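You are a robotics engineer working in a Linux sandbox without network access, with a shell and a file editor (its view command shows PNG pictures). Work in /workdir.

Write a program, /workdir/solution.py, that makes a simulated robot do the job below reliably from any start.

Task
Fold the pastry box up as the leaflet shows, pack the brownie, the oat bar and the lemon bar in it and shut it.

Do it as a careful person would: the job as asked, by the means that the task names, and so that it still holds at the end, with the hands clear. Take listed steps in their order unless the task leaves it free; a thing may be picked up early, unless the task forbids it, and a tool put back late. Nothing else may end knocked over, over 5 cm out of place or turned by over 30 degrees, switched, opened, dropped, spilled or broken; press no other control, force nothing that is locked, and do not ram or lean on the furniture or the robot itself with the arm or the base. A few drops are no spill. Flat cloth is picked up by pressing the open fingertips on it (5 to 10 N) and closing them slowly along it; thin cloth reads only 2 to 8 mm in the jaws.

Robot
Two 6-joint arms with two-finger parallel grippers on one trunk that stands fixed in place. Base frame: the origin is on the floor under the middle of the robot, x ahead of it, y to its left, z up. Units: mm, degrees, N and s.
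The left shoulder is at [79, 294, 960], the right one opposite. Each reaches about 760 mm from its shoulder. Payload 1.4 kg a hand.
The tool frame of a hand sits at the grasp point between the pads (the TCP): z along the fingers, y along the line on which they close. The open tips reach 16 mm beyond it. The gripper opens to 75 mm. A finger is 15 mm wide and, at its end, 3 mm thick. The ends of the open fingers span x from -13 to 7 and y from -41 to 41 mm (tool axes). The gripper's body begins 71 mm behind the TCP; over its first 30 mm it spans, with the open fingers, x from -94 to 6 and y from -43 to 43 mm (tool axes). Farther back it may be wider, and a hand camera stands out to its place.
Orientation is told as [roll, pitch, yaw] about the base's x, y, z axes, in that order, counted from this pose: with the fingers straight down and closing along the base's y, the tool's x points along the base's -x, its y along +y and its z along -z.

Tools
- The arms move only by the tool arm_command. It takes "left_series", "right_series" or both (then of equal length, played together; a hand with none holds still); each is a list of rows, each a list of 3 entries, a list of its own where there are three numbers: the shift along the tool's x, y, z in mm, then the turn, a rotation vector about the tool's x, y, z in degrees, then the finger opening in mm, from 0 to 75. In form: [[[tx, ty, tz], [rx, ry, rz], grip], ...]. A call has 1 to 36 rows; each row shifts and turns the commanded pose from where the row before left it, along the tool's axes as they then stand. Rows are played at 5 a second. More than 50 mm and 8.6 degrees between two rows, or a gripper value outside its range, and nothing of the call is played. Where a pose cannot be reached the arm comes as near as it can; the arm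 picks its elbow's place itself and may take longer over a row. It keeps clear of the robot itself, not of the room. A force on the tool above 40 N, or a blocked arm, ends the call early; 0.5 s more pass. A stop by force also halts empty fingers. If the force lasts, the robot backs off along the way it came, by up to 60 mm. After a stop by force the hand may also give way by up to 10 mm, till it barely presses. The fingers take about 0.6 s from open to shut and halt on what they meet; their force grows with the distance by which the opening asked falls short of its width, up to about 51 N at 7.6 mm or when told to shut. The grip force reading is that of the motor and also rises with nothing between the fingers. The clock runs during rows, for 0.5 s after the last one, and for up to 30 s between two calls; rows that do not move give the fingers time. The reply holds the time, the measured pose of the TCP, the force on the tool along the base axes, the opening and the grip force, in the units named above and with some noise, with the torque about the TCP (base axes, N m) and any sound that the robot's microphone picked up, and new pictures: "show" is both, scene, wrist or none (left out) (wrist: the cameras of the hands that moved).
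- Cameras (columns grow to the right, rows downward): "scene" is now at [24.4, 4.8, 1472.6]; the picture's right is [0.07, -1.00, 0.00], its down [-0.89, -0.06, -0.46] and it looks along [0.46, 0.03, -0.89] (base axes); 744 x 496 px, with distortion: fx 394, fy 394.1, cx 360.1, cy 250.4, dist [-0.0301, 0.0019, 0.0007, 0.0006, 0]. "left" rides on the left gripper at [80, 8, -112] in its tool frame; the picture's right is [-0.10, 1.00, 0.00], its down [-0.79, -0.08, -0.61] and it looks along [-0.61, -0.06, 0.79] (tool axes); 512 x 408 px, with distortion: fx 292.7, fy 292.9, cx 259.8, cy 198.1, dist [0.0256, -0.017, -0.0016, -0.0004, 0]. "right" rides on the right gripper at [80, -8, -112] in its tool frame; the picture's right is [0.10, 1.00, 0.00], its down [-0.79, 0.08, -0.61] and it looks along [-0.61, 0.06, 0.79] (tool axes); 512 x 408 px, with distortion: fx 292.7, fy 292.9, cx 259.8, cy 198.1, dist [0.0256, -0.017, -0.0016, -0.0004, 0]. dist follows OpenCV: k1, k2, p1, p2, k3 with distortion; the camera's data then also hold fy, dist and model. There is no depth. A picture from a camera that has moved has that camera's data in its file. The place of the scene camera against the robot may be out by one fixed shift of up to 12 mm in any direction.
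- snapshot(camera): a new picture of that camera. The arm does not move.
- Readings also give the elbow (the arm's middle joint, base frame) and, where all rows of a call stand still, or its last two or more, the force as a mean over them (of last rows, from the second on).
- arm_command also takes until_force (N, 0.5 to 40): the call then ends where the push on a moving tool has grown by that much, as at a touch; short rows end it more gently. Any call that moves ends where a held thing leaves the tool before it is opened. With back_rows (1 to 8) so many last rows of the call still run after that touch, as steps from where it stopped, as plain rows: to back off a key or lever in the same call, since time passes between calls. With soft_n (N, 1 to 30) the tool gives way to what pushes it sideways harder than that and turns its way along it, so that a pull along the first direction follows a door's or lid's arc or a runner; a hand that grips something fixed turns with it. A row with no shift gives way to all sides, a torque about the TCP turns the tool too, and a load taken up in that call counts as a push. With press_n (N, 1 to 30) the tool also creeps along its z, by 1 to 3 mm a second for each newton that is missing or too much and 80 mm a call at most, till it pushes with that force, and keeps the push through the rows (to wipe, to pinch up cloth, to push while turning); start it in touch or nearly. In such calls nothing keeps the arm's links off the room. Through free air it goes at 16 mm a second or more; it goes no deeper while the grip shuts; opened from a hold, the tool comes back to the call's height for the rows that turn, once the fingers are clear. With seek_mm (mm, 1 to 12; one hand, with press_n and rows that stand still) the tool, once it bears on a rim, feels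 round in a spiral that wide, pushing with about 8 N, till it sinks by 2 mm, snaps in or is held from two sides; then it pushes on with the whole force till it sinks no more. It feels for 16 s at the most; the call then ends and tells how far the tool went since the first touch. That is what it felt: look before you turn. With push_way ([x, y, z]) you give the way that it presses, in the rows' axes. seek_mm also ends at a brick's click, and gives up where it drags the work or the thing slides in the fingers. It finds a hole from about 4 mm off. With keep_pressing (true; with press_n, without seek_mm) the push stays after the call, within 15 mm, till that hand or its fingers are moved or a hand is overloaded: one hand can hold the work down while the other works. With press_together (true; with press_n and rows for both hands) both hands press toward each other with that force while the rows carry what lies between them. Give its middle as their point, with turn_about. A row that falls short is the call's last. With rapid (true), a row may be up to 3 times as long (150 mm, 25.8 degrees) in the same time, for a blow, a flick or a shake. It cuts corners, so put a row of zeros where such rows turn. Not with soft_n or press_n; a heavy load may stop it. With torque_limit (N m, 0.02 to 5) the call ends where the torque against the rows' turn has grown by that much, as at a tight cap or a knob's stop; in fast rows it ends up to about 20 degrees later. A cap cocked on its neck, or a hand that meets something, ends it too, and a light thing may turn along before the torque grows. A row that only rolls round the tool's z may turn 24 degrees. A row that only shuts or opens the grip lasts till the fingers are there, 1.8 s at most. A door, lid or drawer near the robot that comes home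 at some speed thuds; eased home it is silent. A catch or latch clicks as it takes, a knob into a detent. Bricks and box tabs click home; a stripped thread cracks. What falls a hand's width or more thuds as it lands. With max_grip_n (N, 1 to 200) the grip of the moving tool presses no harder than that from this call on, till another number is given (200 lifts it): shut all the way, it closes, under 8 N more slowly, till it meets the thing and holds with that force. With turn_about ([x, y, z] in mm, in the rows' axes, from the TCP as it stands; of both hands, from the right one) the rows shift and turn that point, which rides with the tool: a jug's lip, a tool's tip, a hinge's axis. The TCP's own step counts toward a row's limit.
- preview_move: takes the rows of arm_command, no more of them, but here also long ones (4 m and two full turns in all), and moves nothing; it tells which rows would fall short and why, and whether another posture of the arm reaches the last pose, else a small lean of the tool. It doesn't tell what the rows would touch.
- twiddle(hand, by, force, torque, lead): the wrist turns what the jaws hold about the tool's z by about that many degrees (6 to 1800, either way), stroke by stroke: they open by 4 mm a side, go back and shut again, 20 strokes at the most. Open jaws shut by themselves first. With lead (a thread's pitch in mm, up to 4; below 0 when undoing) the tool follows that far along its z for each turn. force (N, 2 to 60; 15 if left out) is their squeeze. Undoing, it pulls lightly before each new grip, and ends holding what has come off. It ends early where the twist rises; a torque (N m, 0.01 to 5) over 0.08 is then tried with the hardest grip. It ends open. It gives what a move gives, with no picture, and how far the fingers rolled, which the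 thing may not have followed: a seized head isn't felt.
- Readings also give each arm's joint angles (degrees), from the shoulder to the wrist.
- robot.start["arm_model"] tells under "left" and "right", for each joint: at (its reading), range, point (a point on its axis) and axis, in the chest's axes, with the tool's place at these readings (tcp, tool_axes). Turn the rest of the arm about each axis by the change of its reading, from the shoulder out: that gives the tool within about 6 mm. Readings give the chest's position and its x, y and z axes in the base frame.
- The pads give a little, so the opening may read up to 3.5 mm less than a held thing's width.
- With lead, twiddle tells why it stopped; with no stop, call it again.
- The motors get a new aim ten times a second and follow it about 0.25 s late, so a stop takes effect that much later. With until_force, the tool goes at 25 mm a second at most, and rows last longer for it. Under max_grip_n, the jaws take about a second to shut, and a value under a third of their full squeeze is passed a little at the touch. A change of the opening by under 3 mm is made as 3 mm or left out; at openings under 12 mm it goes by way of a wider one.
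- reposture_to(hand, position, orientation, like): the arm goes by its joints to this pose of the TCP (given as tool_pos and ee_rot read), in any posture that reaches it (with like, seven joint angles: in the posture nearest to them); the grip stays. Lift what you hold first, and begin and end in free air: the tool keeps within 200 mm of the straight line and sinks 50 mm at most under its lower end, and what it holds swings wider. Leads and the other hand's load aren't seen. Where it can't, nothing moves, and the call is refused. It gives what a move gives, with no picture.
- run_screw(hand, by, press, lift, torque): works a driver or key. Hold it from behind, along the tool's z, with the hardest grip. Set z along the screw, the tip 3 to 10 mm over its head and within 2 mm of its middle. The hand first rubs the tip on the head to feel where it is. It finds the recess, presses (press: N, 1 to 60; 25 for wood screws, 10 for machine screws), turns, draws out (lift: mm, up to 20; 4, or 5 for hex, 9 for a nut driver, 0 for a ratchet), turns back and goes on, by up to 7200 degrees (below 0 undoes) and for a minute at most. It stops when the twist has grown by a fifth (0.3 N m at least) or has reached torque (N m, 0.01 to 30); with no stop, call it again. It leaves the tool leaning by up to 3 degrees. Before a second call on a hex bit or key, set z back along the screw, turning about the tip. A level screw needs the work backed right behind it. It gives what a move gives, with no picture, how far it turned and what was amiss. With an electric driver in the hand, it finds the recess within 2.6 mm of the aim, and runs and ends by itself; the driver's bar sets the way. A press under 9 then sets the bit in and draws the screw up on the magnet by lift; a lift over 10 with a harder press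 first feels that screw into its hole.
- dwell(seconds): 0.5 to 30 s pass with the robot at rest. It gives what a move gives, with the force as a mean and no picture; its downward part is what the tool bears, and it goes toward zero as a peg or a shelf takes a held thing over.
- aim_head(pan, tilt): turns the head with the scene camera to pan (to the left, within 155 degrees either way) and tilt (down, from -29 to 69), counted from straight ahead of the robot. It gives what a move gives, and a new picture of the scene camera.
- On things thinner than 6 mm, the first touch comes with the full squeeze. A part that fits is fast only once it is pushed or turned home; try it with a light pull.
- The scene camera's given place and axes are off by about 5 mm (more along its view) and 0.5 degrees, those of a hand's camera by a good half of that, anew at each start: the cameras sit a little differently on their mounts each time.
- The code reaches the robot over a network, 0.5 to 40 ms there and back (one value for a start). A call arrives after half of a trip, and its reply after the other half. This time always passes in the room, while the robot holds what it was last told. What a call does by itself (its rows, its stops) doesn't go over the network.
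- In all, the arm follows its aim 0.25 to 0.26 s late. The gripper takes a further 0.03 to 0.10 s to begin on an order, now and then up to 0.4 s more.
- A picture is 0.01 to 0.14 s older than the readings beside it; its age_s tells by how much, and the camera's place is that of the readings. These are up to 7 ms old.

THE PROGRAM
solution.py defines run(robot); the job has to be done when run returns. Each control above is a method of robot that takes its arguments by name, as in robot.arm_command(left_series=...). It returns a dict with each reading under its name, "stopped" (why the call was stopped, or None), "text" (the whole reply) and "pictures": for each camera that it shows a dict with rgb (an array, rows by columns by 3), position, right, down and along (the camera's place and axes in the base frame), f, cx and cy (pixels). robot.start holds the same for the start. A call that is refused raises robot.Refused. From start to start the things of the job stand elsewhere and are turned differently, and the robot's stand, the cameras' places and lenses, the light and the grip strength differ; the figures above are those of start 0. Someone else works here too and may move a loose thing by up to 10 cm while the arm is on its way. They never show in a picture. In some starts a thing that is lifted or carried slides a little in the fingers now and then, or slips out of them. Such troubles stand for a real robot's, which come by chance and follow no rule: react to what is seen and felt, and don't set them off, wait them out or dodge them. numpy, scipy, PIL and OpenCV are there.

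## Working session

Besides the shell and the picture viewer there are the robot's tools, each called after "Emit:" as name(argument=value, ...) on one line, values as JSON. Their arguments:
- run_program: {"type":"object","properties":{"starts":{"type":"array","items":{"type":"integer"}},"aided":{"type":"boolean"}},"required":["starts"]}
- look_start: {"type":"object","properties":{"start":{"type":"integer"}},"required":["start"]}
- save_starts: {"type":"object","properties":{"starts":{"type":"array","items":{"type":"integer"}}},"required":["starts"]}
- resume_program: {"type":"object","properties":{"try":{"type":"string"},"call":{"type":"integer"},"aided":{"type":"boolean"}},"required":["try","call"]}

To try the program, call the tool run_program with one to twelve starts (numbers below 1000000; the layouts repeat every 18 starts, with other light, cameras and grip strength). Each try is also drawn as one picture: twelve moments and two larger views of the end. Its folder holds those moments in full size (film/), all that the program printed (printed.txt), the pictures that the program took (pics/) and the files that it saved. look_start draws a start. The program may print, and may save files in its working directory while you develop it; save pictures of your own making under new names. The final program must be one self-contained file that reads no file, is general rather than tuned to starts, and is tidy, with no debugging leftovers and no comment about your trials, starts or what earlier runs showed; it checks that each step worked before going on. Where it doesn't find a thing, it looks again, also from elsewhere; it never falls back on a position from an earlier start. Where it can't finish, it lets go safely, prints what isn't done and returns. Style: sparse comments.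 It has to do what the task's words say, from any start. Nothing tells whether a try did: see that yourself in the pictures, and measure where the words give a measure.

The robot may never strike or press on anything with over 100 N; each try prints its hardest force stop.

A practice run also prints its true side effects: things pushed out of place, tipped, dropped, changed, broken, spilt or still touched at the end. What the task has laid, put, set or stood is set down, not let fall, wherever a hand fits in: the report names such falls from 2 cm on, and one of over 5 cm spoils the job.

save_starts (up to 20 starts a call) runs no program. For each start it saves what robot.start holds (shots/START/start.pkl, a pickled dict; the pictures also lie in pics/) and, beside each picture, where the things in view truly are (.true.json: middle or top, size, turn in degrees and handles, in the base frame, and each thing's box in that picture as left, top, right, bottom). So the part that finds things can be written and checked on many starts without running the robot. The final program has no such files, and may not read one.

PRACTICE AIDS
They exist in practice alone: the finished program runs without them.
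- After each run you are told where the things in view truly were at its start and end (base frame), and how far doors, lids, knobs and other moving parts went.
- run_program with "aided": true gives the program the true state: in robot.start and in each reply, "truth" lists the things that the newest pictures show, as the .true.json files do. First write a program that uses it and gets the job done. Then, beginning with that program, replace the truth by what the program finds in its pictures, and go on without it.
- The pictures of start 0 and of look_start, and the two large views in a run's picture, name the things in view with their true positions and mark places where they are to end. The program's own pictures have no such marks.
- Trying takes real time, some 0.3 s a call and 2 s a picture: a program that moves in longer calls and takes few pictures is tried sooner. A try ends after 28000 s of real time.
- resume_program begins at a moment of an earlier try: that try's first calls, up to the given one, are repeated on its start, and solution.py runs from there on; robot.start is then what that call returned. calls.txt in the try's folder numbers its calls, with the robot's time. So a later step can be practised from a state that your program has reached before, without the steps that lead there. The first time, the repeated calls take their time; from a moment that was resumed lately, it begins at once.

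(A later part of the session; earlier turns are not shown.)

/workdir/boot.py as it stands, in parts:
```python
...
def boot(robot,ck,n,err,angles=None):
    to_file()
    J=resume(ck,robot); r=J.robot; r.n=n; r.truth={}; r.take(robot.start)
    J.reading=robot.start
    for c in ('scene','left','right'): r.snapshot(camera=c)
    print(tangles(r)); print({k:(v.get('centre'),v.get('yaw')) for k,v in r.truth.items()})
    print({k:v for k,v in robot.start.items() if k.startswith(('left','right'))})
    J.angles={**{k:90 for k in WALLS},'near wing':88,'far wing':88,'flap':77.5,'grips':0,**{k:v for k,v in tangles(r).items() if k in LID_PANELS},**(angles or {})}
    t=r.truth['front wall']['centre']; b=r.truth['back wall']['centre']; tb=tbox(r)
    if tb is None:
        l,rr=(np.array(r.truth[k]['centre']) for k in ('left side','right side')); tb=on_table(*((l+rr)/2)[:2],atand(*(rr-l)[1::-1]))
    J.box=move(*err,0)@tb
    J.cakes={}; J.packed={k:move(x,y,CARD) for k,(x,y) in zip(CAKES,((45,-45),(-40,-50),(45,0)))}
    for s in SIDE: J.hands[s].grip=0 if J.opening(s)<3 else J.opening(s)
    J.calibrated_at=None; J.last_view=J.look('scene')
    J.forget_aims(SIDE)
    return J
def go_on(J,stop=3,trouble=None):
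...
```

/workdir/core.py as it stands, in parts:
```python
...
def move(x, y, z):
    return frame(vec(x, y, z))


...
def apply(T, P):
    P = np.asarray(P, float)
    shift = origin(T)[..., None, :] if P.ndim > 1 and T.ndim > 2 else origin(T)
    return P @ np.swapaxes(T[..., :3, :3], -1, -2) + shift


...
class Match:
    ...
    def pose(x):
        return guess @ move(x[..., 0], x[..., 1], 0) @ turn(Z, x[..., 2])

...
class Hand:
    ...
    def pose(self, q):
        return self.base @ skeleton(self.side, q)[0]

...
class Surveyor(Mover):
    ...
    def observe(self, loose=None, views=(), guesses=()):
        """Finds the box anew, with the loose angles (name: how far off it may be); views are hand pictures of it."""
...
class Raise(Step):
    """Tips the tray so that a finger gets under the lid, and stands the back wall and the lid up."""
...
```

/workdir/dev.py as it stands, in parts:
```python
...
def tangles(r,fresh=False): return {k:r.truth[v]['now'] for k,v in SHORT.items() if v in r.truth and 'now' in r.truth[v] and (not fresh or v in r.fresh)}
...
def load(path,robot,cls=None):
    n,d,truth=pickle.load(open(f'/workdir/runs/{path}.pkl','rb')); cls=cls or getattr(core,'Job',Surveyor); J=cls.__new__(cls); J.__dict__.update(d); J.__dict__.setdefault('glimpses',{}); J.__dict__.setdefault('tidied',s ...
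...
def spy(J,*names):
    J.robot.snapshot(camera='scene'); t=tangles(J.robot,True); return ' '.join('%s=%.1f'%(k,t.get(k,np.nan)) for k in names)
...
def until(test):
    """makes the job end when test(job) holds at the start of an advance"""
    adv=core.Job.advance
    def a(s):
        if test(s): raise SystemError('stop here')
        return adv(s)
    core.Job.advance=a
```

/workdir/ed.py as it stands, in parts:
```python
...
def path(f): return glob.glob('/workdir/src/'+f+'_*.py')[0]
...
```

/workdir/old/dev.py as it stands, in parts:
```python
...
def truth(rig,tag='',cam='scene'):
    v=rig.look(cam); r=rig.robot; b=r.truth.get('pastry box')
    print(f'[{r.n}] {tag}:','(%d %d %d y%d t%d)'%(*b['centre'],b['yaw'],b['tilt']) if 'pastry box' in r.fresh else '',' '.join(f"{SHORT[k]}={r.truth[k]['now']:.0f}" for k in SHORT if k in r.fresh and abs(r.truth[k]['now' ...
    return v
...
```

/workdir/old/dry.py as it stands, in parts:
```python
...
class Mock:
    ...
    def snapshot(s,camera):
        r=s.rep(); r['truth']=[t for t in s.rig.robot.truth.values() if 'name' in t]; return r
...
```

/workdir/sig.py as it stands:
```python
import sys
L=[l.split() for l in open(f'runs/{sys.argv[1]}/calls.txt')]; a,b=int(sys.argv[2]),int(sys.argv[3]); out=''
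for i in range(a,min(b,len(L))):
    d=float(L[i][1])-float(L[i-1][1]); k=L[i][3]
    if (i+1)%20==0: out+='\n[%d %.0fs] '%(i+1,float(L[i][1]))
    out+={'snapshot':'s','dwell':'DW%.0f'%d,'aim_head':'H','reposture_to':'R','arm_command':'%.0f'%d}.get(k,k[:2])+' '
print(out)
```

```bash
cd /workdir && sed -i "s/t=r.truth\['front wall'\]\['centre'\]; b=r.truth\['back wall'\]\['centre'\]; tb=tbox(r)/tb=tbox(r)/" boot.py && grep -n "tb=tbox" boot.py; grep -h "before back" runs/1*_start*/full.txt | sed 's/ *before //; s/near side.*//' | head -40; grep -h -A8 "Ear .* back ear" runs/12[3]*_start*/full.txt runs/111*_start*/full.txt | grep -E "Ear .*back|observe.*back ear" | sed 's/(.*y[-0-9.]*)//; s/err.*//' | paste - - | cut -c1-170 | head -70; grep -n "def kept" -A5 src/*.py
```

```text
11:    tb=tbox(r)
back=-0.2 lid=0.0 flap=0.1 near back ear=88.2 far back ear=89.2 
back=5.5 lid=6.3 flap=75.3 near back ear=89.7 far back ear=89.9 
back=0.1 lid=-0.0 flap=0.0 near back ear=85.5 far back ear=84.2 
back=0.0 lid=2.2 flap=76.6 near back ear=86.5 far back ear=84.7 
back=0.1 lid=-0.1 flap=0.3 near back ear=88.4 far back ear=88.9 
back=7.9 lid=6.5 flap=76.2 near back ear=89.5 far back ear=89.7 
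back=-0.0 lid=0.0 flap=0.0 near back ear=88.2 far back ear=85.6 
back=7.5 lid=6.8 flap=75.8 near back ear=89.8 far back ear=86.8 
back=0.0 lid=-0.0 flap=0.0 near back ear=85.0 far back ear=86.4 
back=5.8 lid=7.9 flap=75.2 near back ear=86.1 far back ear=86.8 
back=-0.0 lid=-0.0 flap=0.1 near back ear=86.0 far back ear=83.5 
back=6.3 lid=7.2 flap=75.4 near back ear=87.0 far back ear=84.0 
back=0.0 lid=0.0 flap=0.2 near back ear=88.1 far back ear=86.0 
back=5.2 lid=7.1 flap=75.3 near back ear=89.3 far back ear=86.7 
back=-0.1 lid=0.1 flap=0.1 near back ear=85.4 far back ear=88.6 
back=4.1 lid=7.2 flap=75.6 near back ear=86.1 far back ear=89.5 
back=-0.1 lid=0.1 flap=0.1 near back ear=88.3 far back ear=89.0 
back=6.5 lid=6.5 flap=75.3 near back ear=89.5 far back ear=89.3 
back=0.0 lid=0.0 flap=0.1 near back ear=88.8 far back ear=88.8 
back=0.6 lid=2.9 flap=77.1 near back ear=89.7 far back ear=89.3 
back=-0.0 lid=0.0 flap=-0.0 near back ear=88.4 far back ear=88.7 
back=0.0 lid=2.2 flap=76.7 near back ear=89.7 far back ear=89.7 
[379] Ear far back ear left [ -1.   0. 110.   0.] 5.6	[401] observe  358/376 far back ear 62>62 (63) far side 88>89 (89) 
[401] Ear far back ear left [  1. -12. 152.  14.] 5.2	[422] observe  351/358 far back ear 89>89 (89) far side 89>89 (89) 
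[606] Ear near back ear left [ 1.  0. 90.  0.] 25.0	[627] observe  436/467 near back ear 50>50 (49) near side 87>87 (89) 
[644] Ear near back ear left [ -1.   0. 152.  14.] 14.4	[665] observe  408/492 near back ear 89>89 (88) near side 87>87 (89) 
[337] Ear far back ear left [ -1.  12. 147.   0.] 10.9	[355] observe  289/330 far back ear 86>86 (85) far side 89>89 (89) 
[395] Ear near back ear left [ 1.  0. 90.  0.] 25.0	[417] observe  426/506 near back ear 50>50 (50) near side 88>88 (88) 
[417] Ear near back ear left [ -1.   0. 147.   0.] 11.6	[438] observe  452/547 near back ear 86>86 (86) near side 88>88 (88) 
[417] Ear far back ear left [ -1.   0. 152.   0.] 24.9	[436] observe  376/394 far back ear 89>89 (89) far side 89>90 (89) 
[436] Ear near back ear left [ 1.  0. 70.  0.] 22.8	[457] observe  435/470 near back ear 37>37 (37) near side 87>87 (88) 
[457] Ear near back ear left [ -1.   0. 152.   0.] 4.8	[478] observe  495/522 near back ear 89>89 (89) near side 87>87 (88) 
[326] Ear far back ear left [ -1.   0. 110.   0.] 17.5	[348] observe  305/367 far back ear 62>62 (62) far side 90>90 (88) 
[558] Ear far back ear left [ -1.  12. 147.   0.] 25.0	[576] observe  373/388 far back ear 86>86 (86) far side 89>89 (88) 
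[594] Ear near back ear left [  1.   0. 110.   0.] 11.1	[615] observe  458/465 near back ear 62>62 (62) near side 85>86 (88) 
[633] Ear near back ear left [ -1.   0. 152.   0.] 15.2	[654] observe  427/476 near back ear 89>89 (88) near side 87>87 (88) 
[308] Ear far back ear left [ -1.  12. 147.   0.] 11.4	[326] observe  337/360 far back ear 86>86 (87) far side 89>89 (89) 
[363] Ear near back ear left [  1. -12.  90.   0.] 6.2	[385] observe  390/465 near back ear 50>50 (50) near side 88>88 (88) 
[385] Ear near back ear left [ -1.   0. 147.   0.] 16.1	[406] observe  456/499 near back ear 86>86 (85) near side 88>88 (88) 
[442] Ear far back ear left [ -1.  12. 147.   0.] 15.2	[462] observe  314/323 far back ear 86>86 (84) far side 88>89 (89) 
[537] Ear near back ear left [  1.   0. 110.   0.] 18.3	[558] observe  379/421 near back ear 62>62 (63) near side 87>88 (89) 
[611] Ear near back ear left [ -1.   0. 147.   0.] 18.4	[633] observe  426/511 near back ear 86>86 (86) near side 88>88 (89) 
[307] Ear far back ear left [ -1.  12. 147.   0.] 7.1	[326] observe  366/368 far back ear 86>86 (86) far side 88>89 (88) 
[433] Ear near back ear left [  1.   0. 110.   0.] 23.5	[454] observe  383/389 near back ear 62>62 (62) near side 85>86 (88) 
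[471] Ear near back ear left [ -1.   0. 152.   0.] 12.7	[492] observe  468/481 near back ear 89>89 (88) near side 87>87 (88) 
[491] Ear far back ear left [ -1. -24. 110.   0.] 25.0	[510] observe  419/434 far back ear 62>62 (62) far side 89>89 (89) 
[510] Ear far back ear right [ -1.   0. 152.   0.] 20.4	[531] observe  393/408 far back ear 89>89 (89) far side 89>90 (89) 
[531] Ear near back ear left [ 1.  0. 90.  0.] 25.0	[552] observe  485/489 near back ear 50>50 (50) near side 89>89 (88) 
[569] Ear near back ear left [ -1.   0. 147.   0.] 13.7	[590] observe  511/535 near back ear 86>86 (86) near side 89>89 (88) 
[371] Ear far back ear left [ -1.  12. 110.   0.] 6.0	[391] observe  311/315 far back ear 62>62 (63) far side 88>88 (88) 
[391] Ear far back ear left [  1. -12. 152.  14.] 5.9	[413] observe  341/354 far back ear 89>89 (89) far side 88>89 (89) 
[500] Ear near back ear right [ -1. -24. 110.  14.] 7.7	[521] observe  349/386 near back ear 62>62 (62) near side 87>87 (88) 
[626] Ear near back ear left [ -1.   0. 152.   0.] 1.1	[647] observe  402/433 near back ear 89>89 (88) near side 87>87 (88) 
[377] Ear far back ear left [ -1.   0. 110.   0.] 7.4	[399] observe  349/362 far back ear 62>62 (62) far side 89>90 (89) 
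[399] Ear far back ear left [  1. -12. 152.  14.] 6.7	[420] observe  344/354 far back ear 89>89 (89) far side 90>90 (89) 
[568] Ear near back ear left [ 1.  0. 90.  0.] 25.0	[589] observe  440/465 near back ear 50>50 (50) near side 87>87 (89) 
[607] Ear near back ear left [ -1.   0. 152.  14.] 14.1	[628] observe  335/499 near back ear 89>89 (89) near side 87>87 (89) 
[388] Ear far back ear left [ -1.   0. 110.   0.] 18.4	[409] observe  408/440 far back ear 62>62 (62) far side 88>89 (88) 
[409] Ear far back ear left [  1.   0. 152.  14.] 17.7	[429] observe  367/395 far back ear 89>89 (89) far side 89>89 (88) 
[429] Ear near back ear left [  1.   0. 110.   0.] 6.4	[450] observe  353/401 near back ear 62>62 (62) near side 87>87 (88) 
[505] Ear near back ear left [ -1.   0. 152.   0.] 10.7	[526] observe  392/478 near back ear 89>89 (89) near side 87>87 (88) 
[532] Ear far back ear left [ -1.   0. 147.   0.] 25.0	[550] observe  358/376 far back ear 86>86 (86) far side 88>89 (89) 
[550] Ear near back ear left [ 1.  0. 70.  0.] 21.5	[573] observe  446/473 near back ear 37>37 (37) near side 87>87 (89) 
[608] Ear near back ear left [ -1.   0. 152.   0.] 6.7	[629] observe  473/516 near back ear 89>89 (88) near side 87>87 (89) 
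[448] Ear far back ear left [ -1. -24. 110.   0.] 25.0	[470] observe  477/496 far back ear 62>62 (62) far side 89>90 (89) 
[470] Ear far back ear right [ -1.   0. 152.   0.] 22.2	[491] observe  466/477 far back ear 89>89 (89) far side 90>90 (89) 
[491] Ear near back ear left [ 1.  0. 90.  0.] 25.0	[512] observe  482/487 near back ear 50>50 (50) near side 90>89 (88) 
[527] Ear near back ear left [ -1.   0. 147.   0.] 12.6	[548] observe  540/559 near back ear 86>86 (85) near side 89>89 (88) 
[396] Ear far back ear left [ -1.  12. 147.   0.] 11.3	[416] observe  303/310 far back ear 86>86 (86) far side 89>89 (89) 
[576] Ear near back ear right [ -1. -24. 152.  14.] 23.5	[596] observe  348/431 near back ear 89>89 (89) near side 87>87 (88) 
[437] Ear far back ear left [ -1.  12. 152.   0.] 19.6	[457] observe  337/342 far back ear 89>89 (88) far side 88>89 (89) 
[513] Ear near back ear left [ 1.  0. 90.  0.] 25.0	[534] observe  281/455 near back ear 50>50 (50) near side 87>88 (89) 
[589] Ear near back ear left [ -1.   0. 152.  14.] 10.4	[610] observe  326/453 near back ear 89>89 (88) near side 88>88 (89) 
[414] Ear far back ear left [ -1.   0. 110.   0.] 10.4	[436] observe  334/373 far back ear 62>62 (62) far side 89>90 (89) 
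[436] Ear far back ear left [  1. -12. 152.  14.] 8.0	[457] observe  356/374 far back ear 89>89 (89) far side 90>90 (89) 
[598] Ear near back ear right [ -1. -12. 147.   0.] 7.8	[619] observe  496/557 near back ear 86>86 (86) near side 87>87 (89) 
[339] Ear far back ear left [ -1.   0. 110.   0.] 13.9	[360] observe  408/456 far back ear 62>62 (62) far side 90>90 (88) 
[360] Ear far back ear left [  1.   0. 152.   0.] 12.8	[380] observe  353/400 far back ear 89>89 (88) far side 90>90 (88) 
[439] Ear near back ear left [ 1.  0. 90.  0.] 25.0	[460] observe  420/471 near back ear 50>50 (50) near side 89>89 (88) 
[460] Ear near back ear left [ -1.   0. 152.   0.] 7.8	[481] observe  442/531 near back ear 89>89 (89) near side 89>89 (88) 
[404] Ear far back ear left [ -1.   0. 110.   0.] 8.1	[425] observe  336/357 far back ear 62>62 (63) far side 89>89 (89) 
[425] Ear far back ear left [  1. -12. 152.  14.] 4.5	[446] observe  344/359 far back ear 89>89 (89) far side 89>89 (89) 
[554] Ear near back ear left [ 1.  0. 90.  0.] 25.0	[575] observe  453/461 near back ear 50>50 (50) near side 88>89 (88) 
[592] Ear near back ear left [ -1.   0. 152.   0.] 2.7	[613] observe  373/497 near back ear 89>89 (88) near side 89>89 (89) 
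[364] Ear far back ear left [ -1.   0. 152.   0.] 25.0	[382] observe  357/359 far back ear 89>89 (89) far side 89>89 (88) 
[382] Ear near back ear left [ 1.  0. 90.  0.] 20.2	[405] observe  465/472 near back ear 50>50 (50) near side 87>87 (88) 
[458] Ear near back ear left [ -1.   0. 152.   0.] 15.9	[481] observe  468/498 near back ear 89>89 (89) near side 87>87 (88) 
[399] Ear far back ear left [ -1.   0. 110.   0.] 13.1	[421] observe  335/358 far back ear 62>62 (62) far side 90>89 (89) 
[557] Ear far back ear left [ -1.   0. 152.   0.] 25.0	[576] observe  387/411 far back ear 89>89 (89) far side 89>90 (89) 
[576] Ear near back ear left [ 1.  0. 70.  0.] 25.0	[597] observe  444/473 near back ear 37>37 (37) near side 88>88 (88) 
[613] Ear near back ear left [ -1.   0. 152.  14.] 13.8	[634] observe  432/492 near back ear 89>89 (88) near side 88>88 (88) 
[332] Ear far back ear left [ -1.  12. 147.   0.] 14.5	[351] observe  348/378 far back ear 86>86 (86) far side 89>89 (89) 
src/j_tray.py:4:def kept(angle):
src/j_tray.py-5-    return max(0.63 * (angle - 11), 0)
src/j_tray.py-6-
src/j_tray.py-7-
src/j_tray.py-8-def on_panel(along, angle, r, n=0):
src/j_tray.py-9-    """In a crease's frame: the point r out on its panel and n over it."""
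```

Emit:
resume_program(try="122_start1015", call=517, aided=true)

```text
start 1015: the program ran to its end; ended at 1276 s after 56 calls; force stops 0; side effects: none; picture: runs/130_start1015/film.png
truly, at the start (base frame, mm): pastry box middle [448.0, -140.0, 741.0], turned -19.0 degrees; brownie middle [516.0, -426.0, 752.0], turned 151.0 degrees; pastry box inside top [448.0, -138.0, 743.0], turned -19.0 degrees; oat bar middle [296.0, -421.0, 751.0], turned 109.0 degrees; lemon bar middle [653.0, -423.0, 750.0], turned 103.0 degrees; pastry box left side middle [335.0, -101.0, 741.0], turned to 0.0 degrees (shut 90.0, open 0.0); pastry box left back ear middle [374.0, 15.0, 741.0], turned to 0.0 degrees (shut 90.0, open 0.0); pastry box left front ear middle [296.0, -218.0, 741.0], turned to -0.0 degrees (shut 90.0, open 0.0); pastry box inner wall middle [388.0, -315.0, 741.0], turned to -0.0 degrees (shut 90.0, open 0.0); pastry box back wall middle [487.0, -22.0, 741.0], turned to -0.0 degrees (shut 90.0, open 0.0); pastry box wall top middle [398.0, -287.0, 741.0], turned to -0.0 degrees (shut 90.0, open 0.0); pastry box left lid wing middle [424.0, 129.0, 741.0], turned to 0.0 degrees (shut 90.0, open 0.0); pastry box front wall middle [408.0, -257.0, 741.0], turned to -0.0 degrees (shut 90.0, open 0.0); pastry box lid middle [526.0, 91.0, 741.0], turned to 0.0 degrees (shut 90.0, open 0.0); pastry box right front ear middle [521.0, -294.0, 741.0], turned to -0.0 degrees (shut 90.0, open 0.0); pastry box right side middle [560.0, -178.0, 741.0], turned to 0.0 degrees (shut 90.0, open 0.0)
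truly, at the end (base frame, mm): pastry box middle [389.0, -107.0, 741.0], turned 13.0 degrees; brownie middle [516.0, -426.0, 752.0], turned 151.0 degrees; pastry box inside top [389.0, -106.0, 743.0], turned 13.0 degrees; lemon bar middle [616.0, -385.0, 750.0], turned 30.0 degrees; pastry box lid flap middle [312.0, 224.0, 827.0], turned to 1.3 degrees (shut 90.0, open 0.0); pastry box wall top middle [411.0, -198.0, 797.0], turned to 81.7 degrees (shut 90.0, open 0.0); pastry box left front ear middle [350.0, -213.0, 770.0], turned to 89.6 degrees (shut 90.0, open 0.0); pastry box left side middle [300.0, -128.0, 769.0], turned to 88.9 degrees (shut 90.0, open 0.0); pastry box inner wall middle [410.0, -195.0, 770.0], turned to 97.5 degrees (shut 90.0, open 0.0); pastry box front wall middle [411.0, -202.0, 769.0], turned to 89.5 degrees (shut 90.0, open 0.0); pastry box lid middle [336.0, 122.0, 781.0], turned to 20.4 degrees (shut 90.0, open 0.0); pastry box right front ear middle [471.0, -184.0, 770.0], turned to 89.6 degrees (shut 90.0, open 0.0); pastry box left lid wing middle [229.0, 101.0, 783.0], turned to 0.7 degrees (shut 90.0, open 0.0); pastry box left back ear middle [306.0, -27.0, 770.0], turned to 81.5 degrees (shut 90.0, open 0.0); pastry box right lid wing middle [441.0, 150.0, 782.0], turned to 0.1 degrees (shut 90.0, open 0.0); pastry box right side middle [479.0, -86.0, 769.0], turned to 89.0 degrees (shut 90.0, open 0.0)
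truly, parts that move: pastry box left side turns from 90 (shut) to 0 (open) degrees: 0 at the start, 0 to 89 on the way, 88.9 at the end; pastry box left back ear turns from 90 (shut) to 0 (open) degrees: 0 at the start, 0 to 81.5 on the way, 81.5 at the end; pastry box left front ear turns from 90 (shut) to 0 (open) degrees: -0 at the start, -0 to 89.6 on the way, 89.6 at the end; pastry box inner wall turns from 90 (shut) to 0 (open) degrees: -0 at the start, -0 to 97.5 on the way, 97.5 at the end; pastry box back wall turns from 90 (shut) to 0 (open) degrees: -0 at the start, -2.8 to 3.1 on the way, 3.1 at the end; pastry box wall top turns from 90 (shut) to 0 (open) degrees: -0 at the start, -0 to 84.4 on the way, 81.7 at the end; pastry box left lid wing turns from 90 (shut) to 0 (open) degrees: 0 at the start, 0 to 0.7 on the way, 0.7 at the end; pastry box front wall turns from 90 (shut) to 0 (open) degrees: -0 at the start, -0 to 90.4 on the way, 89.5 at the end
```

```bash
cd /workdir && cut -c1-260 runs/130_start1015/full.txt | sed "s/'name'.*//"; grep -h "back ear" runs/1[12]*_start*/full.txt | grep observe | sed 's/.*\(\(near\|far\) back ear [0-9>]* ([0-9]*)\).*/\1/' | awk '{print $1,$4,$5}' | sort | uniq -c | awk '$3 !~ /^(37|50|62)/'; grep -h -A8 "Ear .* back ear" runs/12[3]*_start*/full.txt runs/111*_start*/full.txt | grep turned | awk '{print $3}' | sort | uniq -c; sed -n '/^def fit_box/,/^def /p;/^def best_angles/,/^def /p' src/e_find.py; sed -n '/def perform/,$p' src/i_plan.py; sed -n 215,236p src/g_survey.py
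```

```text
{'front': 89.5, 'top': 84.4, 'inner': 94.8, 'lid': 0.2, 'flap': 0.0, 'near side': 89.0, 'near front ear': 89.6, 'near back ear': 80.7, 'near wing': 0.7, 'far front ear': 89.6, 'far wing': 0.1}
{'pastry box': ([391.0, -109.0, 742.0], 13.0), 'brownie': ([516.0, -426.0, 752.0], 151.0), 'inside': (None, 13.0), 'oat bar': ([296.0, -421.0, 751.0], 109.0), 'lemon bar': ([616.0, -385.0, 750.0], 30.0), 'wall top': ([412.0, -200.0, 797.0], None), 'left front 
{'left_tool_pos': [322.1, 206.8, 945.9], 'left_ee_rot': [-1.1, 5.5, -15.5], 'left_ft_force': [0.3, 0.1, -0.3], 'left_ft_torque': [0.0, 0.04, 0.0], 'left_opening': 0.0, 'left_gripper_force': 0.1, 'left_joint angles': [18.3, 16.4, 0.0, 94.7, 74.3, 88.6, 2.8], 'l
{'far side': 90, 'far front ear': 90, 'far back ear': np.float64(85.68), 'near side': 90, 'near front ear': 90, 'near back ear': np.float64(85.68), 'inner': 90, 'front': 90, 'top': 90, 'tilt': 0, 'grips': 0}
[524] observe (394.1 -105.7 0 y13.2) 433/473 err [3.1 3.3 0.2]
[524] Raise back wall left [-40.  -1.   0.] 25.0
   [525] ['right'] back=nan lid=0.2 near back ear=80.7 far back ear=85.8 near side=89.0 far side=89.0 front=89.5 top=84.4
   [529] ['right'] back=-0.2 lid=0.2 near back ear=80.7 far back ear=85.8 near side=89.0 far side=89.0 front=89.5 top=84.4
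   [531] ['right'] back=-0.0 lid=0.0 near back ear=80.7 far back ear=85.8 near side=89.0 far side=89.0 front=89.8 top=84.1
[532] wall 8.7
   [533] [np.str_('left')] back=-0.0 lid=0.0 near back ear=80.7 far back ear=85.8 near side=89.0 far side=89.0 front=89.8 top=84.1
   [535] ['right'] back=-2.8 lid=-1.4 near back ear=80.7 far back ear=85.8 near side=89.0 far side=89.0 front=89.6 top=83.7
   [537] [np.str_('left')] back=nan lid=-1.4 near back ear=80.7 far back ear=85.8 near side=89.0 far side=89.0 front=89.6 top=83.7
   [539] [np.str_('left')] back=nan lid=-1.4 near back ear=80.7 far back ear=85.8 near side=89.0 far side=89.0 front=89.6 top=83.7
   [541] 0 back=nan lid=-1.4 near back ear=nan far back ear=85.8 near side=89.0 far side=89.0 front=89.6 top=83.7 [ 1.  2. -0.] [-2. -0.  2.] {
   [543] 6 back=nan lid=3.8 near back ear=nan far back ear=85.8 near side=89.0 far side=89.0 front=89.7 top=83.7 [0. 0. 0.] [ 1. -2.  1.] {
   [545] 12 back=nan lid=12.5 near back ear=nan far back ear=85.8 near side=89.0 far side=89.0 front=90.4 top=83.8 [0. 3. 1.] [ 2. -1.  2.] {
   [547] 18 back=nan lid=28.9 near back ear=nan far back ear=85.8 near side=88.9 far side=89.0 front=90.4 top=84.1 [-2.  0. -1.] [-3. -1.  1.] {
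   [549] 24 back=nan lid=54.3 near back ear=nan far back ear=85.8 near side=88.9 far side=89.0 front=90.3 top=84.1 [-2.  1. -1.] [ 2. -1.  3.] {
   [551] 30 back=nan lid=77.6 near back ear=nan far back ear=85.8 near side=89.0 far side=89.0 front=90.0 top=84.0 [-4.  1. -2.] [ 1. -0.  2.] {
   [553] 36 back=3.1 lid=20.4 near back ear=81.5 far back ear=85.8 near side=89.0 far side=89.0 front=89.6 top=83.4 [-4.  2. -1.] [1. 1. 4.] {
   [556] [np.str_('left')] back=nan lid=20.4 near back ear=nan far back ear=85.8 near side=88.9 far side=89.0 front=89.6 top=83.4
   [558] [np.str_('left')] back=nan lid=20.4 near back ear=81.5 far back ear=85.8 near side=88.9 far side=89.0 front=89.6 top=83.4
   [561] ['right'] back=nan lid=20.4 near back ear=81.5 far back ear=85.8 near side=88.9 far side=89.0 front=89.5 top=81.7
   [563] ['right'] back=nan lid=20.4 near back ear=nan far back ear=85.8 near side=88.9 far side=89.0 front=89.5 top=81.7
   [565] ['left'] back=nan lid=20.4 near back ear=81.5 far back ear=85.8 near side=88.9 far side=89.0 front=89.5 top=81.7
   [567] ['right'] back=nan lid=20.4 near back ear=81.5 far back ear=85.8 near side=88.9 far side=89.0 front=89.5 top=81.7
   [569] ['right'] back=nan lid=20.4 near back ear=81.5 far back ear=nan near side=88.9 far side=89.0 front=89.5 top=81.7
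[571] observe (392.7 -104.9 0 y13.9) 579/688 back 37>12 (3) lid 8>11 (20) err [3.7 2.1 0.9]
[571] TROUBLE the back wall did not stay
[572] observe (392.5 -104.3 0 y13.3) 446/493 back 12>5 (3) lid 11>18 (20) flap 0>6 (1) err [3.5 2.7 0.3]
GAVE UP stop here
final {'front': 90, 'top': 82, 'inner': 98, 'back': 3, 'lid': 20, 'flap': 1, 'near side': 89, 'near front ear': 90, 'near back ear': 82, 'near wing': 1, 'far side': 89, 'far front ear': 90, 'far back ear': 86, 'far wing': 0}
      1 [311] 156.5 0
      1 [552] 2.3 0
      1 [553] -6.8 0
      1 far 86>86 (84)
      1 far 86>86 (85)
     15 far 86>86 (86)
      1 far 86>86 (87)
      6 far 89>89 (88)
     20 far 89>89 (89)
      1 far 89>89 (90)
      1 near 86>86 (83)
      4 near 86>86 (85)
      7 near 86>86 (86)
     17 near 89>89 (88)
     15 near 89>89 (89)
      1 1.8
     15 1.9
     30 2.0
     15 2.1
     13 2.2
      4 2.3
def fit_box(views, box, angles, loose=None, spread=(30, 30, 10), reaches=(8, 5, 3, 3)):
    """Fits the box's place and the loose angles (name: how far off it may be) to the views.

    Gives the pose, the angles, and how many of the outline's points agree and were to be seen.
    """
    loose = loose or {}

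    def state(x):
        changed = {name: angles.get(name, 0) + d for name, d in zip(loose, x[3:])}
        return move(x[0], x[1], 0) @ box @ turn(Z, x[2]), {**angles, **changed}

    def errors(x):
        pose, folds = state(x)
        return np.concatenate([m.errors(inv(pose) @ m.view.T, folds) / m.view.slop for m in matches])

    x = np.zeros(3 + len(loose))
    for reach in reaches:
        pose, folds = state(x)
        matches = [Match(v, inv(pose) @ v.T, folds, reach * v.slop) for v in views]
        x = solve(errors, np.r_[spread, list(loose.values())], reach / 4, x)
    return *state(x), int((abs(errors(x)) < 1.3).sum()), sum(m.expected for m in matches)


def best_angles(views, box, angles, name, spread):
def best_angles(views, box, angles, name, spread):
    """Sets one angle to what the views bear out most, within twice its spread."""
    def support(change):
        folds = {**angles, name: angles.get(name, 0) + change}
        matches = [Match(v, inv(box) @ v.T, folds, 4 * v.slop, names=with_children([name])) for v in views]
        errors = np.concatenate([m.errors(inv(box) @ m.view.T, folds) / m.view.slop for m in matches])
        return np.exp(-(errors / 2.5) ** 2).sum() - 0.3 * sum(m.expected for m in matches) - 3 * (change / spread) ** 2

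    return {**angles, name: angles.get(name, 0) + max(np.arange(-2 * spread, 2 * spread + 1, 4), key=support)}


def firm(angles):
    def perform(self, step):
        _, _, (side,), (option,), (hold,) = self.rate(step, self.box[None], 3)
        self.note(type(step).__name__, step.name, side, step.options[option], self.rate(step, self.box[None], 3)[0][0])
        other, self.doing = OTHER[side], step
        if step.helper:
            self.stand_aside(side, avoid=self.hands[other].spheres(step.helper.poses(other, self.box[None])[0, hold], 0))
            step.helper.take(self, other, hold)
        else:
            self.stand_aside(other, avoid=self.hands[side].spheres(self.box @ step.poses[option], step.openings))
        loose = step.do(self, side, *step.options[option])
        views = [self.look(side)]
        if other in self.busy:
            step.helper.leave(self, other)
        self.observe(loose, views, step.guesses)
        if not step.review(self.angles):
            raise Failed(f'the {step.name} did not stay')
        self.doing = None
            loose = {'back': 3, 'lid': 1.5, **loose}
        for attempt in range(4):
            self.clear_view(apply(self.box, surface(self.angles, 60)) if attempt < 2 else self.workspace())
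            views = [self.look('scene'), *(views if attempt == 0 else ())]
            box, angles, agree, expected = max((fit(guess, attempt) for guess in ({}, *guesses)), key=score)
            self.note('observe', box, {n: angles[n] for n in loose}, agree, expected, views)
            if agree > max(40, 0.55 * expected):
                self.box, self.angles, self.last_view = box, angles, views[0]
                self.see_cakes(views[:1])
                return
            if attempt:
                loose = {**loose, **{name: max(loose.get(name, 0), 7) for name in free if self.angles.get(name, 0) > 5}}
        raise Failed('lost sight of the box')

    def compare(self):
        """A new view, the box's shift since it was last seen, and how many edge points that both show agree now and agreed then."""
        view = self.look('scene')
        views = copy.copy(view), copy.copy(self.last_view)
        views[0].arms = views[1].arms = view.arms + self.last_view.arms
        (now, _, agree, _), (then, _, expected, _) = map(self.check, views)
        return view, now @ inv(then), agree, expected
```

```bash
cd /workdir && python3 sig.py 122_start1015 639 800; cat > solution.py <<'E'
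import sys; sys.path.insert(0,'/workdir')
from boot import *
NAMES=('back','lid','near back ear','far back ear','near side','far side','front','top')
def run(robot):
    J=boot(robot,'123_start1015/ck0505',517,(3.5,3.3),{'near wing':0,'far wing':0,'flap':0,'back':0,'lid':0})
    n,d,_=pickle.load(open('/workdir/runs/123_start1015/ck0505.pkl','rb'))
    J.cakes,J.packed=d['cakes'],{}
    J.angles=d['angles']
    J.observe()
    wait=Rig.wait
    def w(s,t):
        wait(s,t)
        if t>=8:
            for c in SIDE: s.robot.snapshot(camera=c)
            s.robot.snapshot(camera='scene'); t=tangles(s.robot); print('   held',{k:t.get(k) for k in NAMES})
    Rig.wait=w
    until(lambda s:s.robot.n>720 or s.angles.get('near wing',0)>50)
    go_on(J,7)
E
```

```text
[640 1576s] s 3 s s 3 2 3 DW8 3 1 1 s 1 1 1 3 4 s 7 s 
[660 1619s] s 3 2 4 3 2 8 2 DW8 4 1 s 1 2 1 3 s s 11 s 
[680 1680s] s 3 4 2 1 s 4 s 8 2 2 s 4 s s 3 2 3 DW8 3 
[700 1732s] 1 1 s 1 1 1 3 4 s 30 s s 3 2 8 6 1 2 1 1 
[720 1801s] 4 s 8 2 2 s 6 s s 3 2 3 DW8 4 1 1 s 1 1 1 
[740 1850s] 5 4 s 12 s s 3 2 6 1 2 2 1 2 s 7 s s 3 2 
[760 1899s] 2 4 4 2 8 2 DW8 4 1 s 1 2 1 1 2 s s 9 s s 
[780 1957s] 3 4 2 1 s 4 s 25 s s 3 2 6 1 2 1 1 4 s 8 
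[800 2023s] 2 
```

Emit:
resume_program(try="122_start1015", call=517, aided=true)

```text
start 1015: the program ran to its end; ended at 1779 s after 216 calls; force stops 0; side effects: none; picture: runs/131_start1015/film.png
truly, at the start (base frame, mm): pastry box middle [448.0, -140.0, 741.0], turned -19.0 degrees; brownie middle [516.0, -426.0, 752.0], turned 151.0 degrees; pastry box inside top [448.0, -138.0, 743.0], turned -19.0 degrees; oat bar middle [296.0, -421.0, 751.0], turned 109.0 degrees; lemon bar middle [653.0, -423.0, 750.0], turned 103.0 degrees; pastry box left side middle [335.0, -101.0, 741.0], turned to 0.0 degrees (shut 90.0, open 0.0); pastry box left back ear middle [374.0, 15.0, 741.0], turned to 0.0 degrees (shut 90.0, open 0.0); pastry box left front ear middle [296.0, -218.0, 741.0], turned to -0.0 degrees (shut 90.0, open 0.0); pastry box inner wall middle [388.0, -315.0, 741.0], turned to -0.0 degrees (shut 90.0, open 0.0); pastry box back wall middle [487.0, -22.0, 741.0], turned to -0.0 degrees (shut 90.0, open 0.0); pastry box wall top middle [398.0, -287.0, 741.0], turned to -0.0 degrees (shut 90.0, open 0.0); pastry box left lid wing middle [424.0, 129.0, 741.0], turned to 0.0 degrees (shut 90.0, open 0.0); pastry box front wall middle [408.0, -257.0, 741.0], turned to -0.0 degrees (shut 90.0, open 0.0); pastry box lid middle [526.0, 91.0, 741.0], turned to 0.0 degrees (shut 90.0, open 0.0); pastry box right front ear middle [521.0, -294.0, 741.0], turned to -0.0 degrees (shut 90.0, open 0.0); pastry box right side middle [560.0, -178.0, 741.0], turned to 0.0 degrees (shut 90.0, open 0.0)
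truly, at the end (base frame, mm): pastry box middle [463.0, -123.0, 741.0], turned 25.0 degrees; brownie middle [516.0, -426.0, 752.0], turned 151.0 degrees; pastry box inside top [462.0, -121.0, 743.0], turned 25.0 degrees; oat bar middle [296.0, -421.0, 751.0], turned 109.0 degrees; lemon bar middle [616.0, -385.0, 750.0], turned 30.0 degrees; pastry box left side middle [380.0, -162.0, 769.0], turned to 90.5 degrees (shut 90.0, open 0.0); pastry box wall top middle [502.0, -208.0, 797.0], turned to 79.9 degrees (shut 90.0, open 0.0); pastry box inner wall middle [501.0, -204.0, 771.0], turned to 99.2 degrees (shut 90.0, open 0.0); pastry box front wall middle [504.0, -211.0, 769.0], turned to 89.6 degrees (shut 90.0, open 0.0); pastry box right lid wing middle [461.0, 137.0, 789.0], turned to 0.1 degrees (shut 90.0, open 0.0); pastry box left back ear middle [367.0, -65.0, 769.0], turned to 89.2 degrees (shut 90.0, open 0.0); pastry box lid middle [364.0, 88.0, 788.0], turned to 23.6 degrees (shut 90.0, open 0.0); pastry box right front ear middle [559.0, -181.0, 770.0], turned to 89.6 degrees (shut 90.0, open 0.0); pastry box left lid wing middle [264.0, 44.0, 789.0], turned to 0.6 degrees (shut 90.0, open 0.0); pastry box right side middle [546.0, -84.0, 769.0], turned to 88.8 degrees (shut 90.0, open 0.0); pastry box back wall middle [410.0, -11.0, 743.0], turned to 3.9 degrees (shut 90.0, open 0.0)
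truly, parts that move: pastry box left side turns from 90 (shut) to 0 (open) degrees: 0 at the start, 0 to 90.5 on the way, 90.5 at the end; pastry box left back ear turns from 90 (shut) to 0 (open) degrees: 0 at the start, 0 to 151.5 on the way, 89.2 at the end; pastry box left front ear turns from 90 (shut) to 0 (open) degrees: -0 at the start, -0 to 89.6 on the way, 89.6 at the end; pastry box inner wall turns from 90 (shut) to 0 (open) degrees: -0 at the start, -0 to 101.3 on the way, 99.2 at the end; pastry box back wall turns from 90 (shut) to 0 (open) degrees: -0 at the start, -2.9 to 4.5 on the way, 3.9 at the end; pastry box wall top turns from 90 (shut) to 0 (open) degrees: -0 at the start, -0 to 86.9 on the way, 79.9 at the end; pastry box left lid wing turns from 90 (shut) to 0 (open) degrees: 0 at the start, 0 to 0.7 on the way, 0.6 at the end; pastry box front wall turns from 90 (shut) to 0 (open) degrees: -0 at the start, -0 to 90 on the way, 89.6 at the end
```

```bash
cd /workdir; tail -n +4 runs/131_start1015/full.txt | cut -c1-200
```

```text
[524] observe (394.1 -105.7 0 y13.2) 434/473 err [3.1 3.3 0.2]
[524] Raise back wall left [-40.  -1.   0.] 25.0
[529] wall 8.7
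   held {'back': 2.7, 'lid': 20.0, 'near back ear': 81.3, 'far back ear': 85.8, 'near side': 88.9, 'far side': 89.0, 'front': 89.6, 'top': 83.4}
[548] observe (393.7 -105.7 0 y13.9) 569/691 back 37>11 (3) lid 8>11 (20) err [3.7 2.3 0.9]
[548] TROUBLE the back wall did not stay
[549] observe (393.6 -105.2 0 y13.3) 446/494 back 11>5 (3) lid 11>17 (20) flap 0>6 (1) err [3.6 2.8 0.3]
[549] place 1 9 7.7 0 (499.3 125.9 0 y48.0)
[549] drag right 62 62 (499.3 125.9 0 y48.0)
[554] wall 8.7
[562] observe (499.4 120.5 0 y47.4) 364/447 err [3.4 3.5 0.4]
  off: {'top': '90/80', 'inner': '90/99'}
[562] Ear far back ear left [ -1.  12. 147.   0.] 7.7
[566] follow 0.1 0.1 216 216
[571] clamped 2.1
   held {'back': 4.0, 'lid': 22.9, 'near back ear': 81.3, 'far back ear': 139.2, 'near side': 88.9, 'far side': 89.5, 'front': 89.6, 'top': 79.7}
[576] turned 2.5
[586] observe (499.2 120.0 0 y47.6) 427/561 far back ear 86>86 (84) err [ 3.2  3.  -0.4]
  off: {'top': '90/80', 'inner': '90/100'}
[586] place 2 8 9.2 2 (502.0 -127.5 0 y-15.0)
[586] drag right 72 72 (502.0 -127.5 0 y-15.0)
[591] wall 8.7
[600] observe (504.4 -125.0 0 y-14.7) 440/488 err [4.4 3.  0.3]
  off: {'top': '90/78', 'inner': '90/101'}
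[600] Seat front wall right [ 0. 90.  0.] 7.5
[605] seated 5.3 24.8
[610] observe (504.0 -125.0 0 y-14.7) 604/653 err [4.  3.  0.3]
[610] Ear near back ear left [ -1. -24. 152.   0.] 8.0
[614] follow 0.2 0.0 384 382
[617] aim [-1.2 -3. ] 37 [-1.2 -3. ] 37
[619] clamped 2.1
   held {'back': 3.6, 'lid': 22.9, 'near back ear': 151.5, 'far back ear': 84.4, 'near side': 89.4, 'far side': 89.0, 'front': 89.5, 'top': 85.8}
[624] turned 2.1
[634] observe (503.9 -124.8 0 y-15.2) 531/644 near back ear 89>89 (89) err [ 2.9  3.2 -0.2]
[634] Raise back wall left [  0.  -1. -36.] 17.4
[637] aim [-1.   3.1] 86 [-1.7  1.1] 70
[639] wall 8.7
   held {'back': 2.4, 'lid': 21.8, 'near back ear': 89.3, 'far back ear': 84.4, 'near side': 89.7, 'far side': 89.0, 'front': 89.6, 'top': 85.4}
[656] observe (504.5 -130.1 0 y-15.4) 540/578 back 37>3 (2) lid 17>22 (22) err [3.5 2.9 0.6]
[656] TROUBLE the back wall did not stay
[657] observe (504.2 -130.8 0 y-15.3) 474/477 back 3>8 (2) lid 22>15 (22) flap 6>8 (1) err [3.2 2.2 0.7]
  off: {'near back ear': '79/89'}
[657] Ear near back ear left [ -1. -24. 152.   0.] 5.0
[661] follow 0.1 0.0 409 414
[666] clamped 1.9
   held {'back': 2.4, 'lid': 21.8, 'near back ear': 150.8, 'far back ear': 84.4, 'near side': 90.2, 'far side': 89.0, 'front': 89.5, 'top': 83.8}
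[671] turned 1.9
[681] observe (504.6 -130.9 0 y-15.2) 574/631 near back ear 89>89 (89) err [3.6 2.1 0.8]
[681] place 1 8 8.0 1 (501.4 113.3 0 y48.0)
[681] drag right 72 72 (501.4 113.3 0 y48.0)
[686] wall 8.7
[695] observe (503.5 110.7 0 y47.5) 383/484 err [3.5 3.7 0.5]
[695] Ear far back ear left [ -1.  12. 147.   0.] 8.0
[699] follow 0.1 0.1 237 239
[702] aim [ 2.  -2.1] 33 [ 2.  -2.1] 33
[704] clamped 2.1
   held {'back': 3.8, 'lid': 23.4, 'near back ear': 89.2, 'far back ear': 139.8, 'near side': 90.5, 'far side': 89.4, 'front': 89.6, 'top': 81.7}
[709] turned 2.3
[719] observe (503.0 111.2 0 y48.1) 434/567 far back ear 86>86 (85) err [4.  3.2 0.1]
[719] place 7 7 24.8 21 (463.8 -124.2 0 y25.8)
[719] drag right 54 54 (463.8 -124.2 0 y25.8)
[724] wall 8.7
[732] observe (466.4 -119.5 0 y25.1) 395/498 err [3.4 3.5 0.1]
GAVE UP stop here
final {'front': 90, 'top': 80, 'inner': 99, 'back': 4, 'lid': 24, 'flap': 1, 'near side': 90, 'near front ear': 90, 'near back ear': 89, 'near wing': 1, 'far side': 89, 'far front ear': 90, 'far back 
```

```bash
cd /workdir && cat > solution.py <<'E'
import sys; sys.path.insert(0,'/workdir')
from boot import *
NAMES=('back','lid','flap','near back ear','far back ear','near side','far side','front')
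def run(robot):
    J=boot(robot,'123_start1015/ck0505',517,(3.5,3.3),{'near wing':0,'far wing':0,'flap':0,'back':0,'lid':0})
    n,d,_=pickle.load(open('/workdir/runs/123_start1015/ck0505.pkl','rb'))
    J.cakes,J.packed=d['cakes'],{}
    J.angles=d['angles']
    J.observe()
    play=Rig.play
    def p(s,paths,*a,**k):
        if len(paths)==2 and len(paths['left'])>38 and not a and not k:
            for i in range(0,len(paths['left']),5):
                play(s,{h:P[i:i+5] for h,P in paths.items()})
                if i in (15,25): s.robot.snapshot(camera='left'); s.robot.snapshot(camera='right')
                txt=spy(s,*NAMES); r=s.robot
                print('   [%d]'%r.n,i,txt,np.round(s.reading['left_ft_force']),{k:apply(inv(move(-3.5,-3.3,0)@s.box),np.array(r.truth[k]['centre'])).round() for k in ('pastry box','lid','lid flap','left back ear','right back ear') if k in r.fresh},apply(inv(s.box)@s.pose('left'),TIP).round())
        else:
            play(s,paths,*a,**k)
    Rig.play=p
    def review(s,angles):
        if angles['back']<20: angles['near back ear']=79
        return angles['back']>=20
    Raise.review=review
    until(lambda s:s.robot.n>680 or s.angles.get('back',0)>25)
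    go_on(J,2)
E
```

```text
(no output)
```

Emit:
resume_program(try="122_start1015", call=517, aided=true)

```text
start 1015: the program ran to its end; ended at 1436 s after 121 calls; force stops 0; side effects: none; picture: runs/132_start1015/film.png
truly, at the start (base frame, mm): pastry box middle [448.0, -140.0, 741.0], turned -19.0 degrees; brownie middle [516.0, -426.0, 752.0], turned 151.0 degrees; pastry box inside top [448.0, -138.0, 743.0], turned -19.0 degrees; oat bar middle [296.0, -421.0, 751.0], turned 109.0 degrees; lemon bar middle [653.0, -423.0, 750.0], turned 103.0 degrees; pastry box left side middle [335.0, -101.0, 741.0], turned to 0.0 degrees (shut 90.0, open 0.0); pastry box left back ear middle [374.0, 15.0, 741.0], turned to 0.0 degrees (shut 90.0, open 0.0); pastry box left front ear middle [296.0, -218.0, 741.0], turned to -0.0 degrees (shut 90.0, open 0.0); pastry box inner wall middle [388.0, -315.0, 741.0], turned to -0.0 degrees (shut 90.0, open 0.0); pastry box back wall middle [487.0, -22.0, 741.0], turned to -0.0 degrees (shut 90.0, open 0.0); pastry box wall top middle [398.0, -287.0, 741.0], turned to -0.0 degrees (shut 90.0, open 0.0); pastry box left lid wing middle [424.0, 129.0, 741.0], turned to 0.0 degrees (shut 90.0, open 0.0); pastry box front wall middle [408.0, -257.0, 741.0], turned to -0.0 degrees (shut 90.0, open 0.0); pastry box lid middle [526.0, 91.0, 741.0], turned to 0.0 degrees (shut 90.0, open 0.0); pastry box right front ear middle [521.0, -294.0, 741.0], turned to -0.0 degrees (shut 90.0, open 0.0); pastry box right side middle [560.0, -178.0, 741.0], turned to 0.0 degrees (shut 90.0, open 0.0)
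truly, at the end (base frame, mm): pastry box middle [479.0, -149.0, 741.0], turned -17.0 degrees; brownie middle [516.0, -426.0, 752.0], turned 151.0 degrees; pastry box inside top [480.0, -147.0, 743.0], turned -17.0 degrees; oat bar middle [296.0, -421.0, 751.0], turned 109.0 degrees; lemon bar middle [616.0, -385.0, 750.0], turned 30.0 degrees; pastry box lid flap middle [577.0, 176.0, 830.0], turned to 1.2 degrees (shut 90.0, open 0.0); pastry box lid middle [547.0, 76.0, 782.0], turned to 21.4 degrees (shut 90.0, open 0.0); pastry box left lid wing middle [444.0, 111.0, 784.0], turned to 0.6 degrees (shut 90.0, open 0.0); pastry box right lid wing middle [652.0, 48.0, 784.0], turned to 0.1 degrees (shut 90.0, open 0.0); pastry box wall top middle [452.0, -238.0, 797.0], turned to 77.8 degrees (shut 90.0, open 0.0); pastry box front wall middle [451.0, -241.0, 769.0], turned to 89.6 degrees (shut 90.0, open 0.0); pastry box inner wall middle [453.0, -234.0, 771.0], turned to 101.3 degrees (shut 90.0, open 0.0); pastry box left side middle [391.0, -122.0, 769.0], turned to 89.4 degrees (shut 90.0, open 0.0); espresso cup middle [780.0, 245.0, 768.0], turned -90.0 degrees; pastry box back wall middle [515.0, -30.0, 743.0], turned to 3.1 degrees (shut 90.0, open 0.0); pastry box left back ear middle [446.0, -41.0, 769.0], turned to 89.6 degrees (shut 90.0, open 0.0)
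truly, parts that move: pastry box left side turns from 90 (shut) to 0 (open) degrees: 0 at the start, 0 to 89.4 on the way, 89.4 at the end; pastry box left back ear turns from 90 (shut) to 0 (open) degrees: 0 at the start, 0 to 151.7 on the way, 89.6 at the end; pastry box left front ear turns from 90 (shut) to 0 (open) degrees: -0 at the start, -0 to 89.8 on the way, 89.6 at the end; pastry box inner wall turns from 90 (shut) to 0 (open) degrees: -0 at the start, -0 to 101.3 on the way, 101.3 at the end; pastry box back wall turns from 90 (shut) to 0 (open) degrees: -0 at the start, -2.8 to 5.3 on the way, 3.1 at the end; pastry box wall top turns from 90 (shut) to 0 (open) degrees: -0 at the start, -0 to 84.4 on the way, 77.8 at the end; pastry box left lid wing turns from 90 (shut) to 0 (open) degrees: 0 at the start, 0 to 0.7 on the way, 0.6 at the end; pastry box front wall turns from 90 (shut) to 0 (open) degrees: -0 at the start, -0 to 90.4 on the way, 89.6 at the end
```

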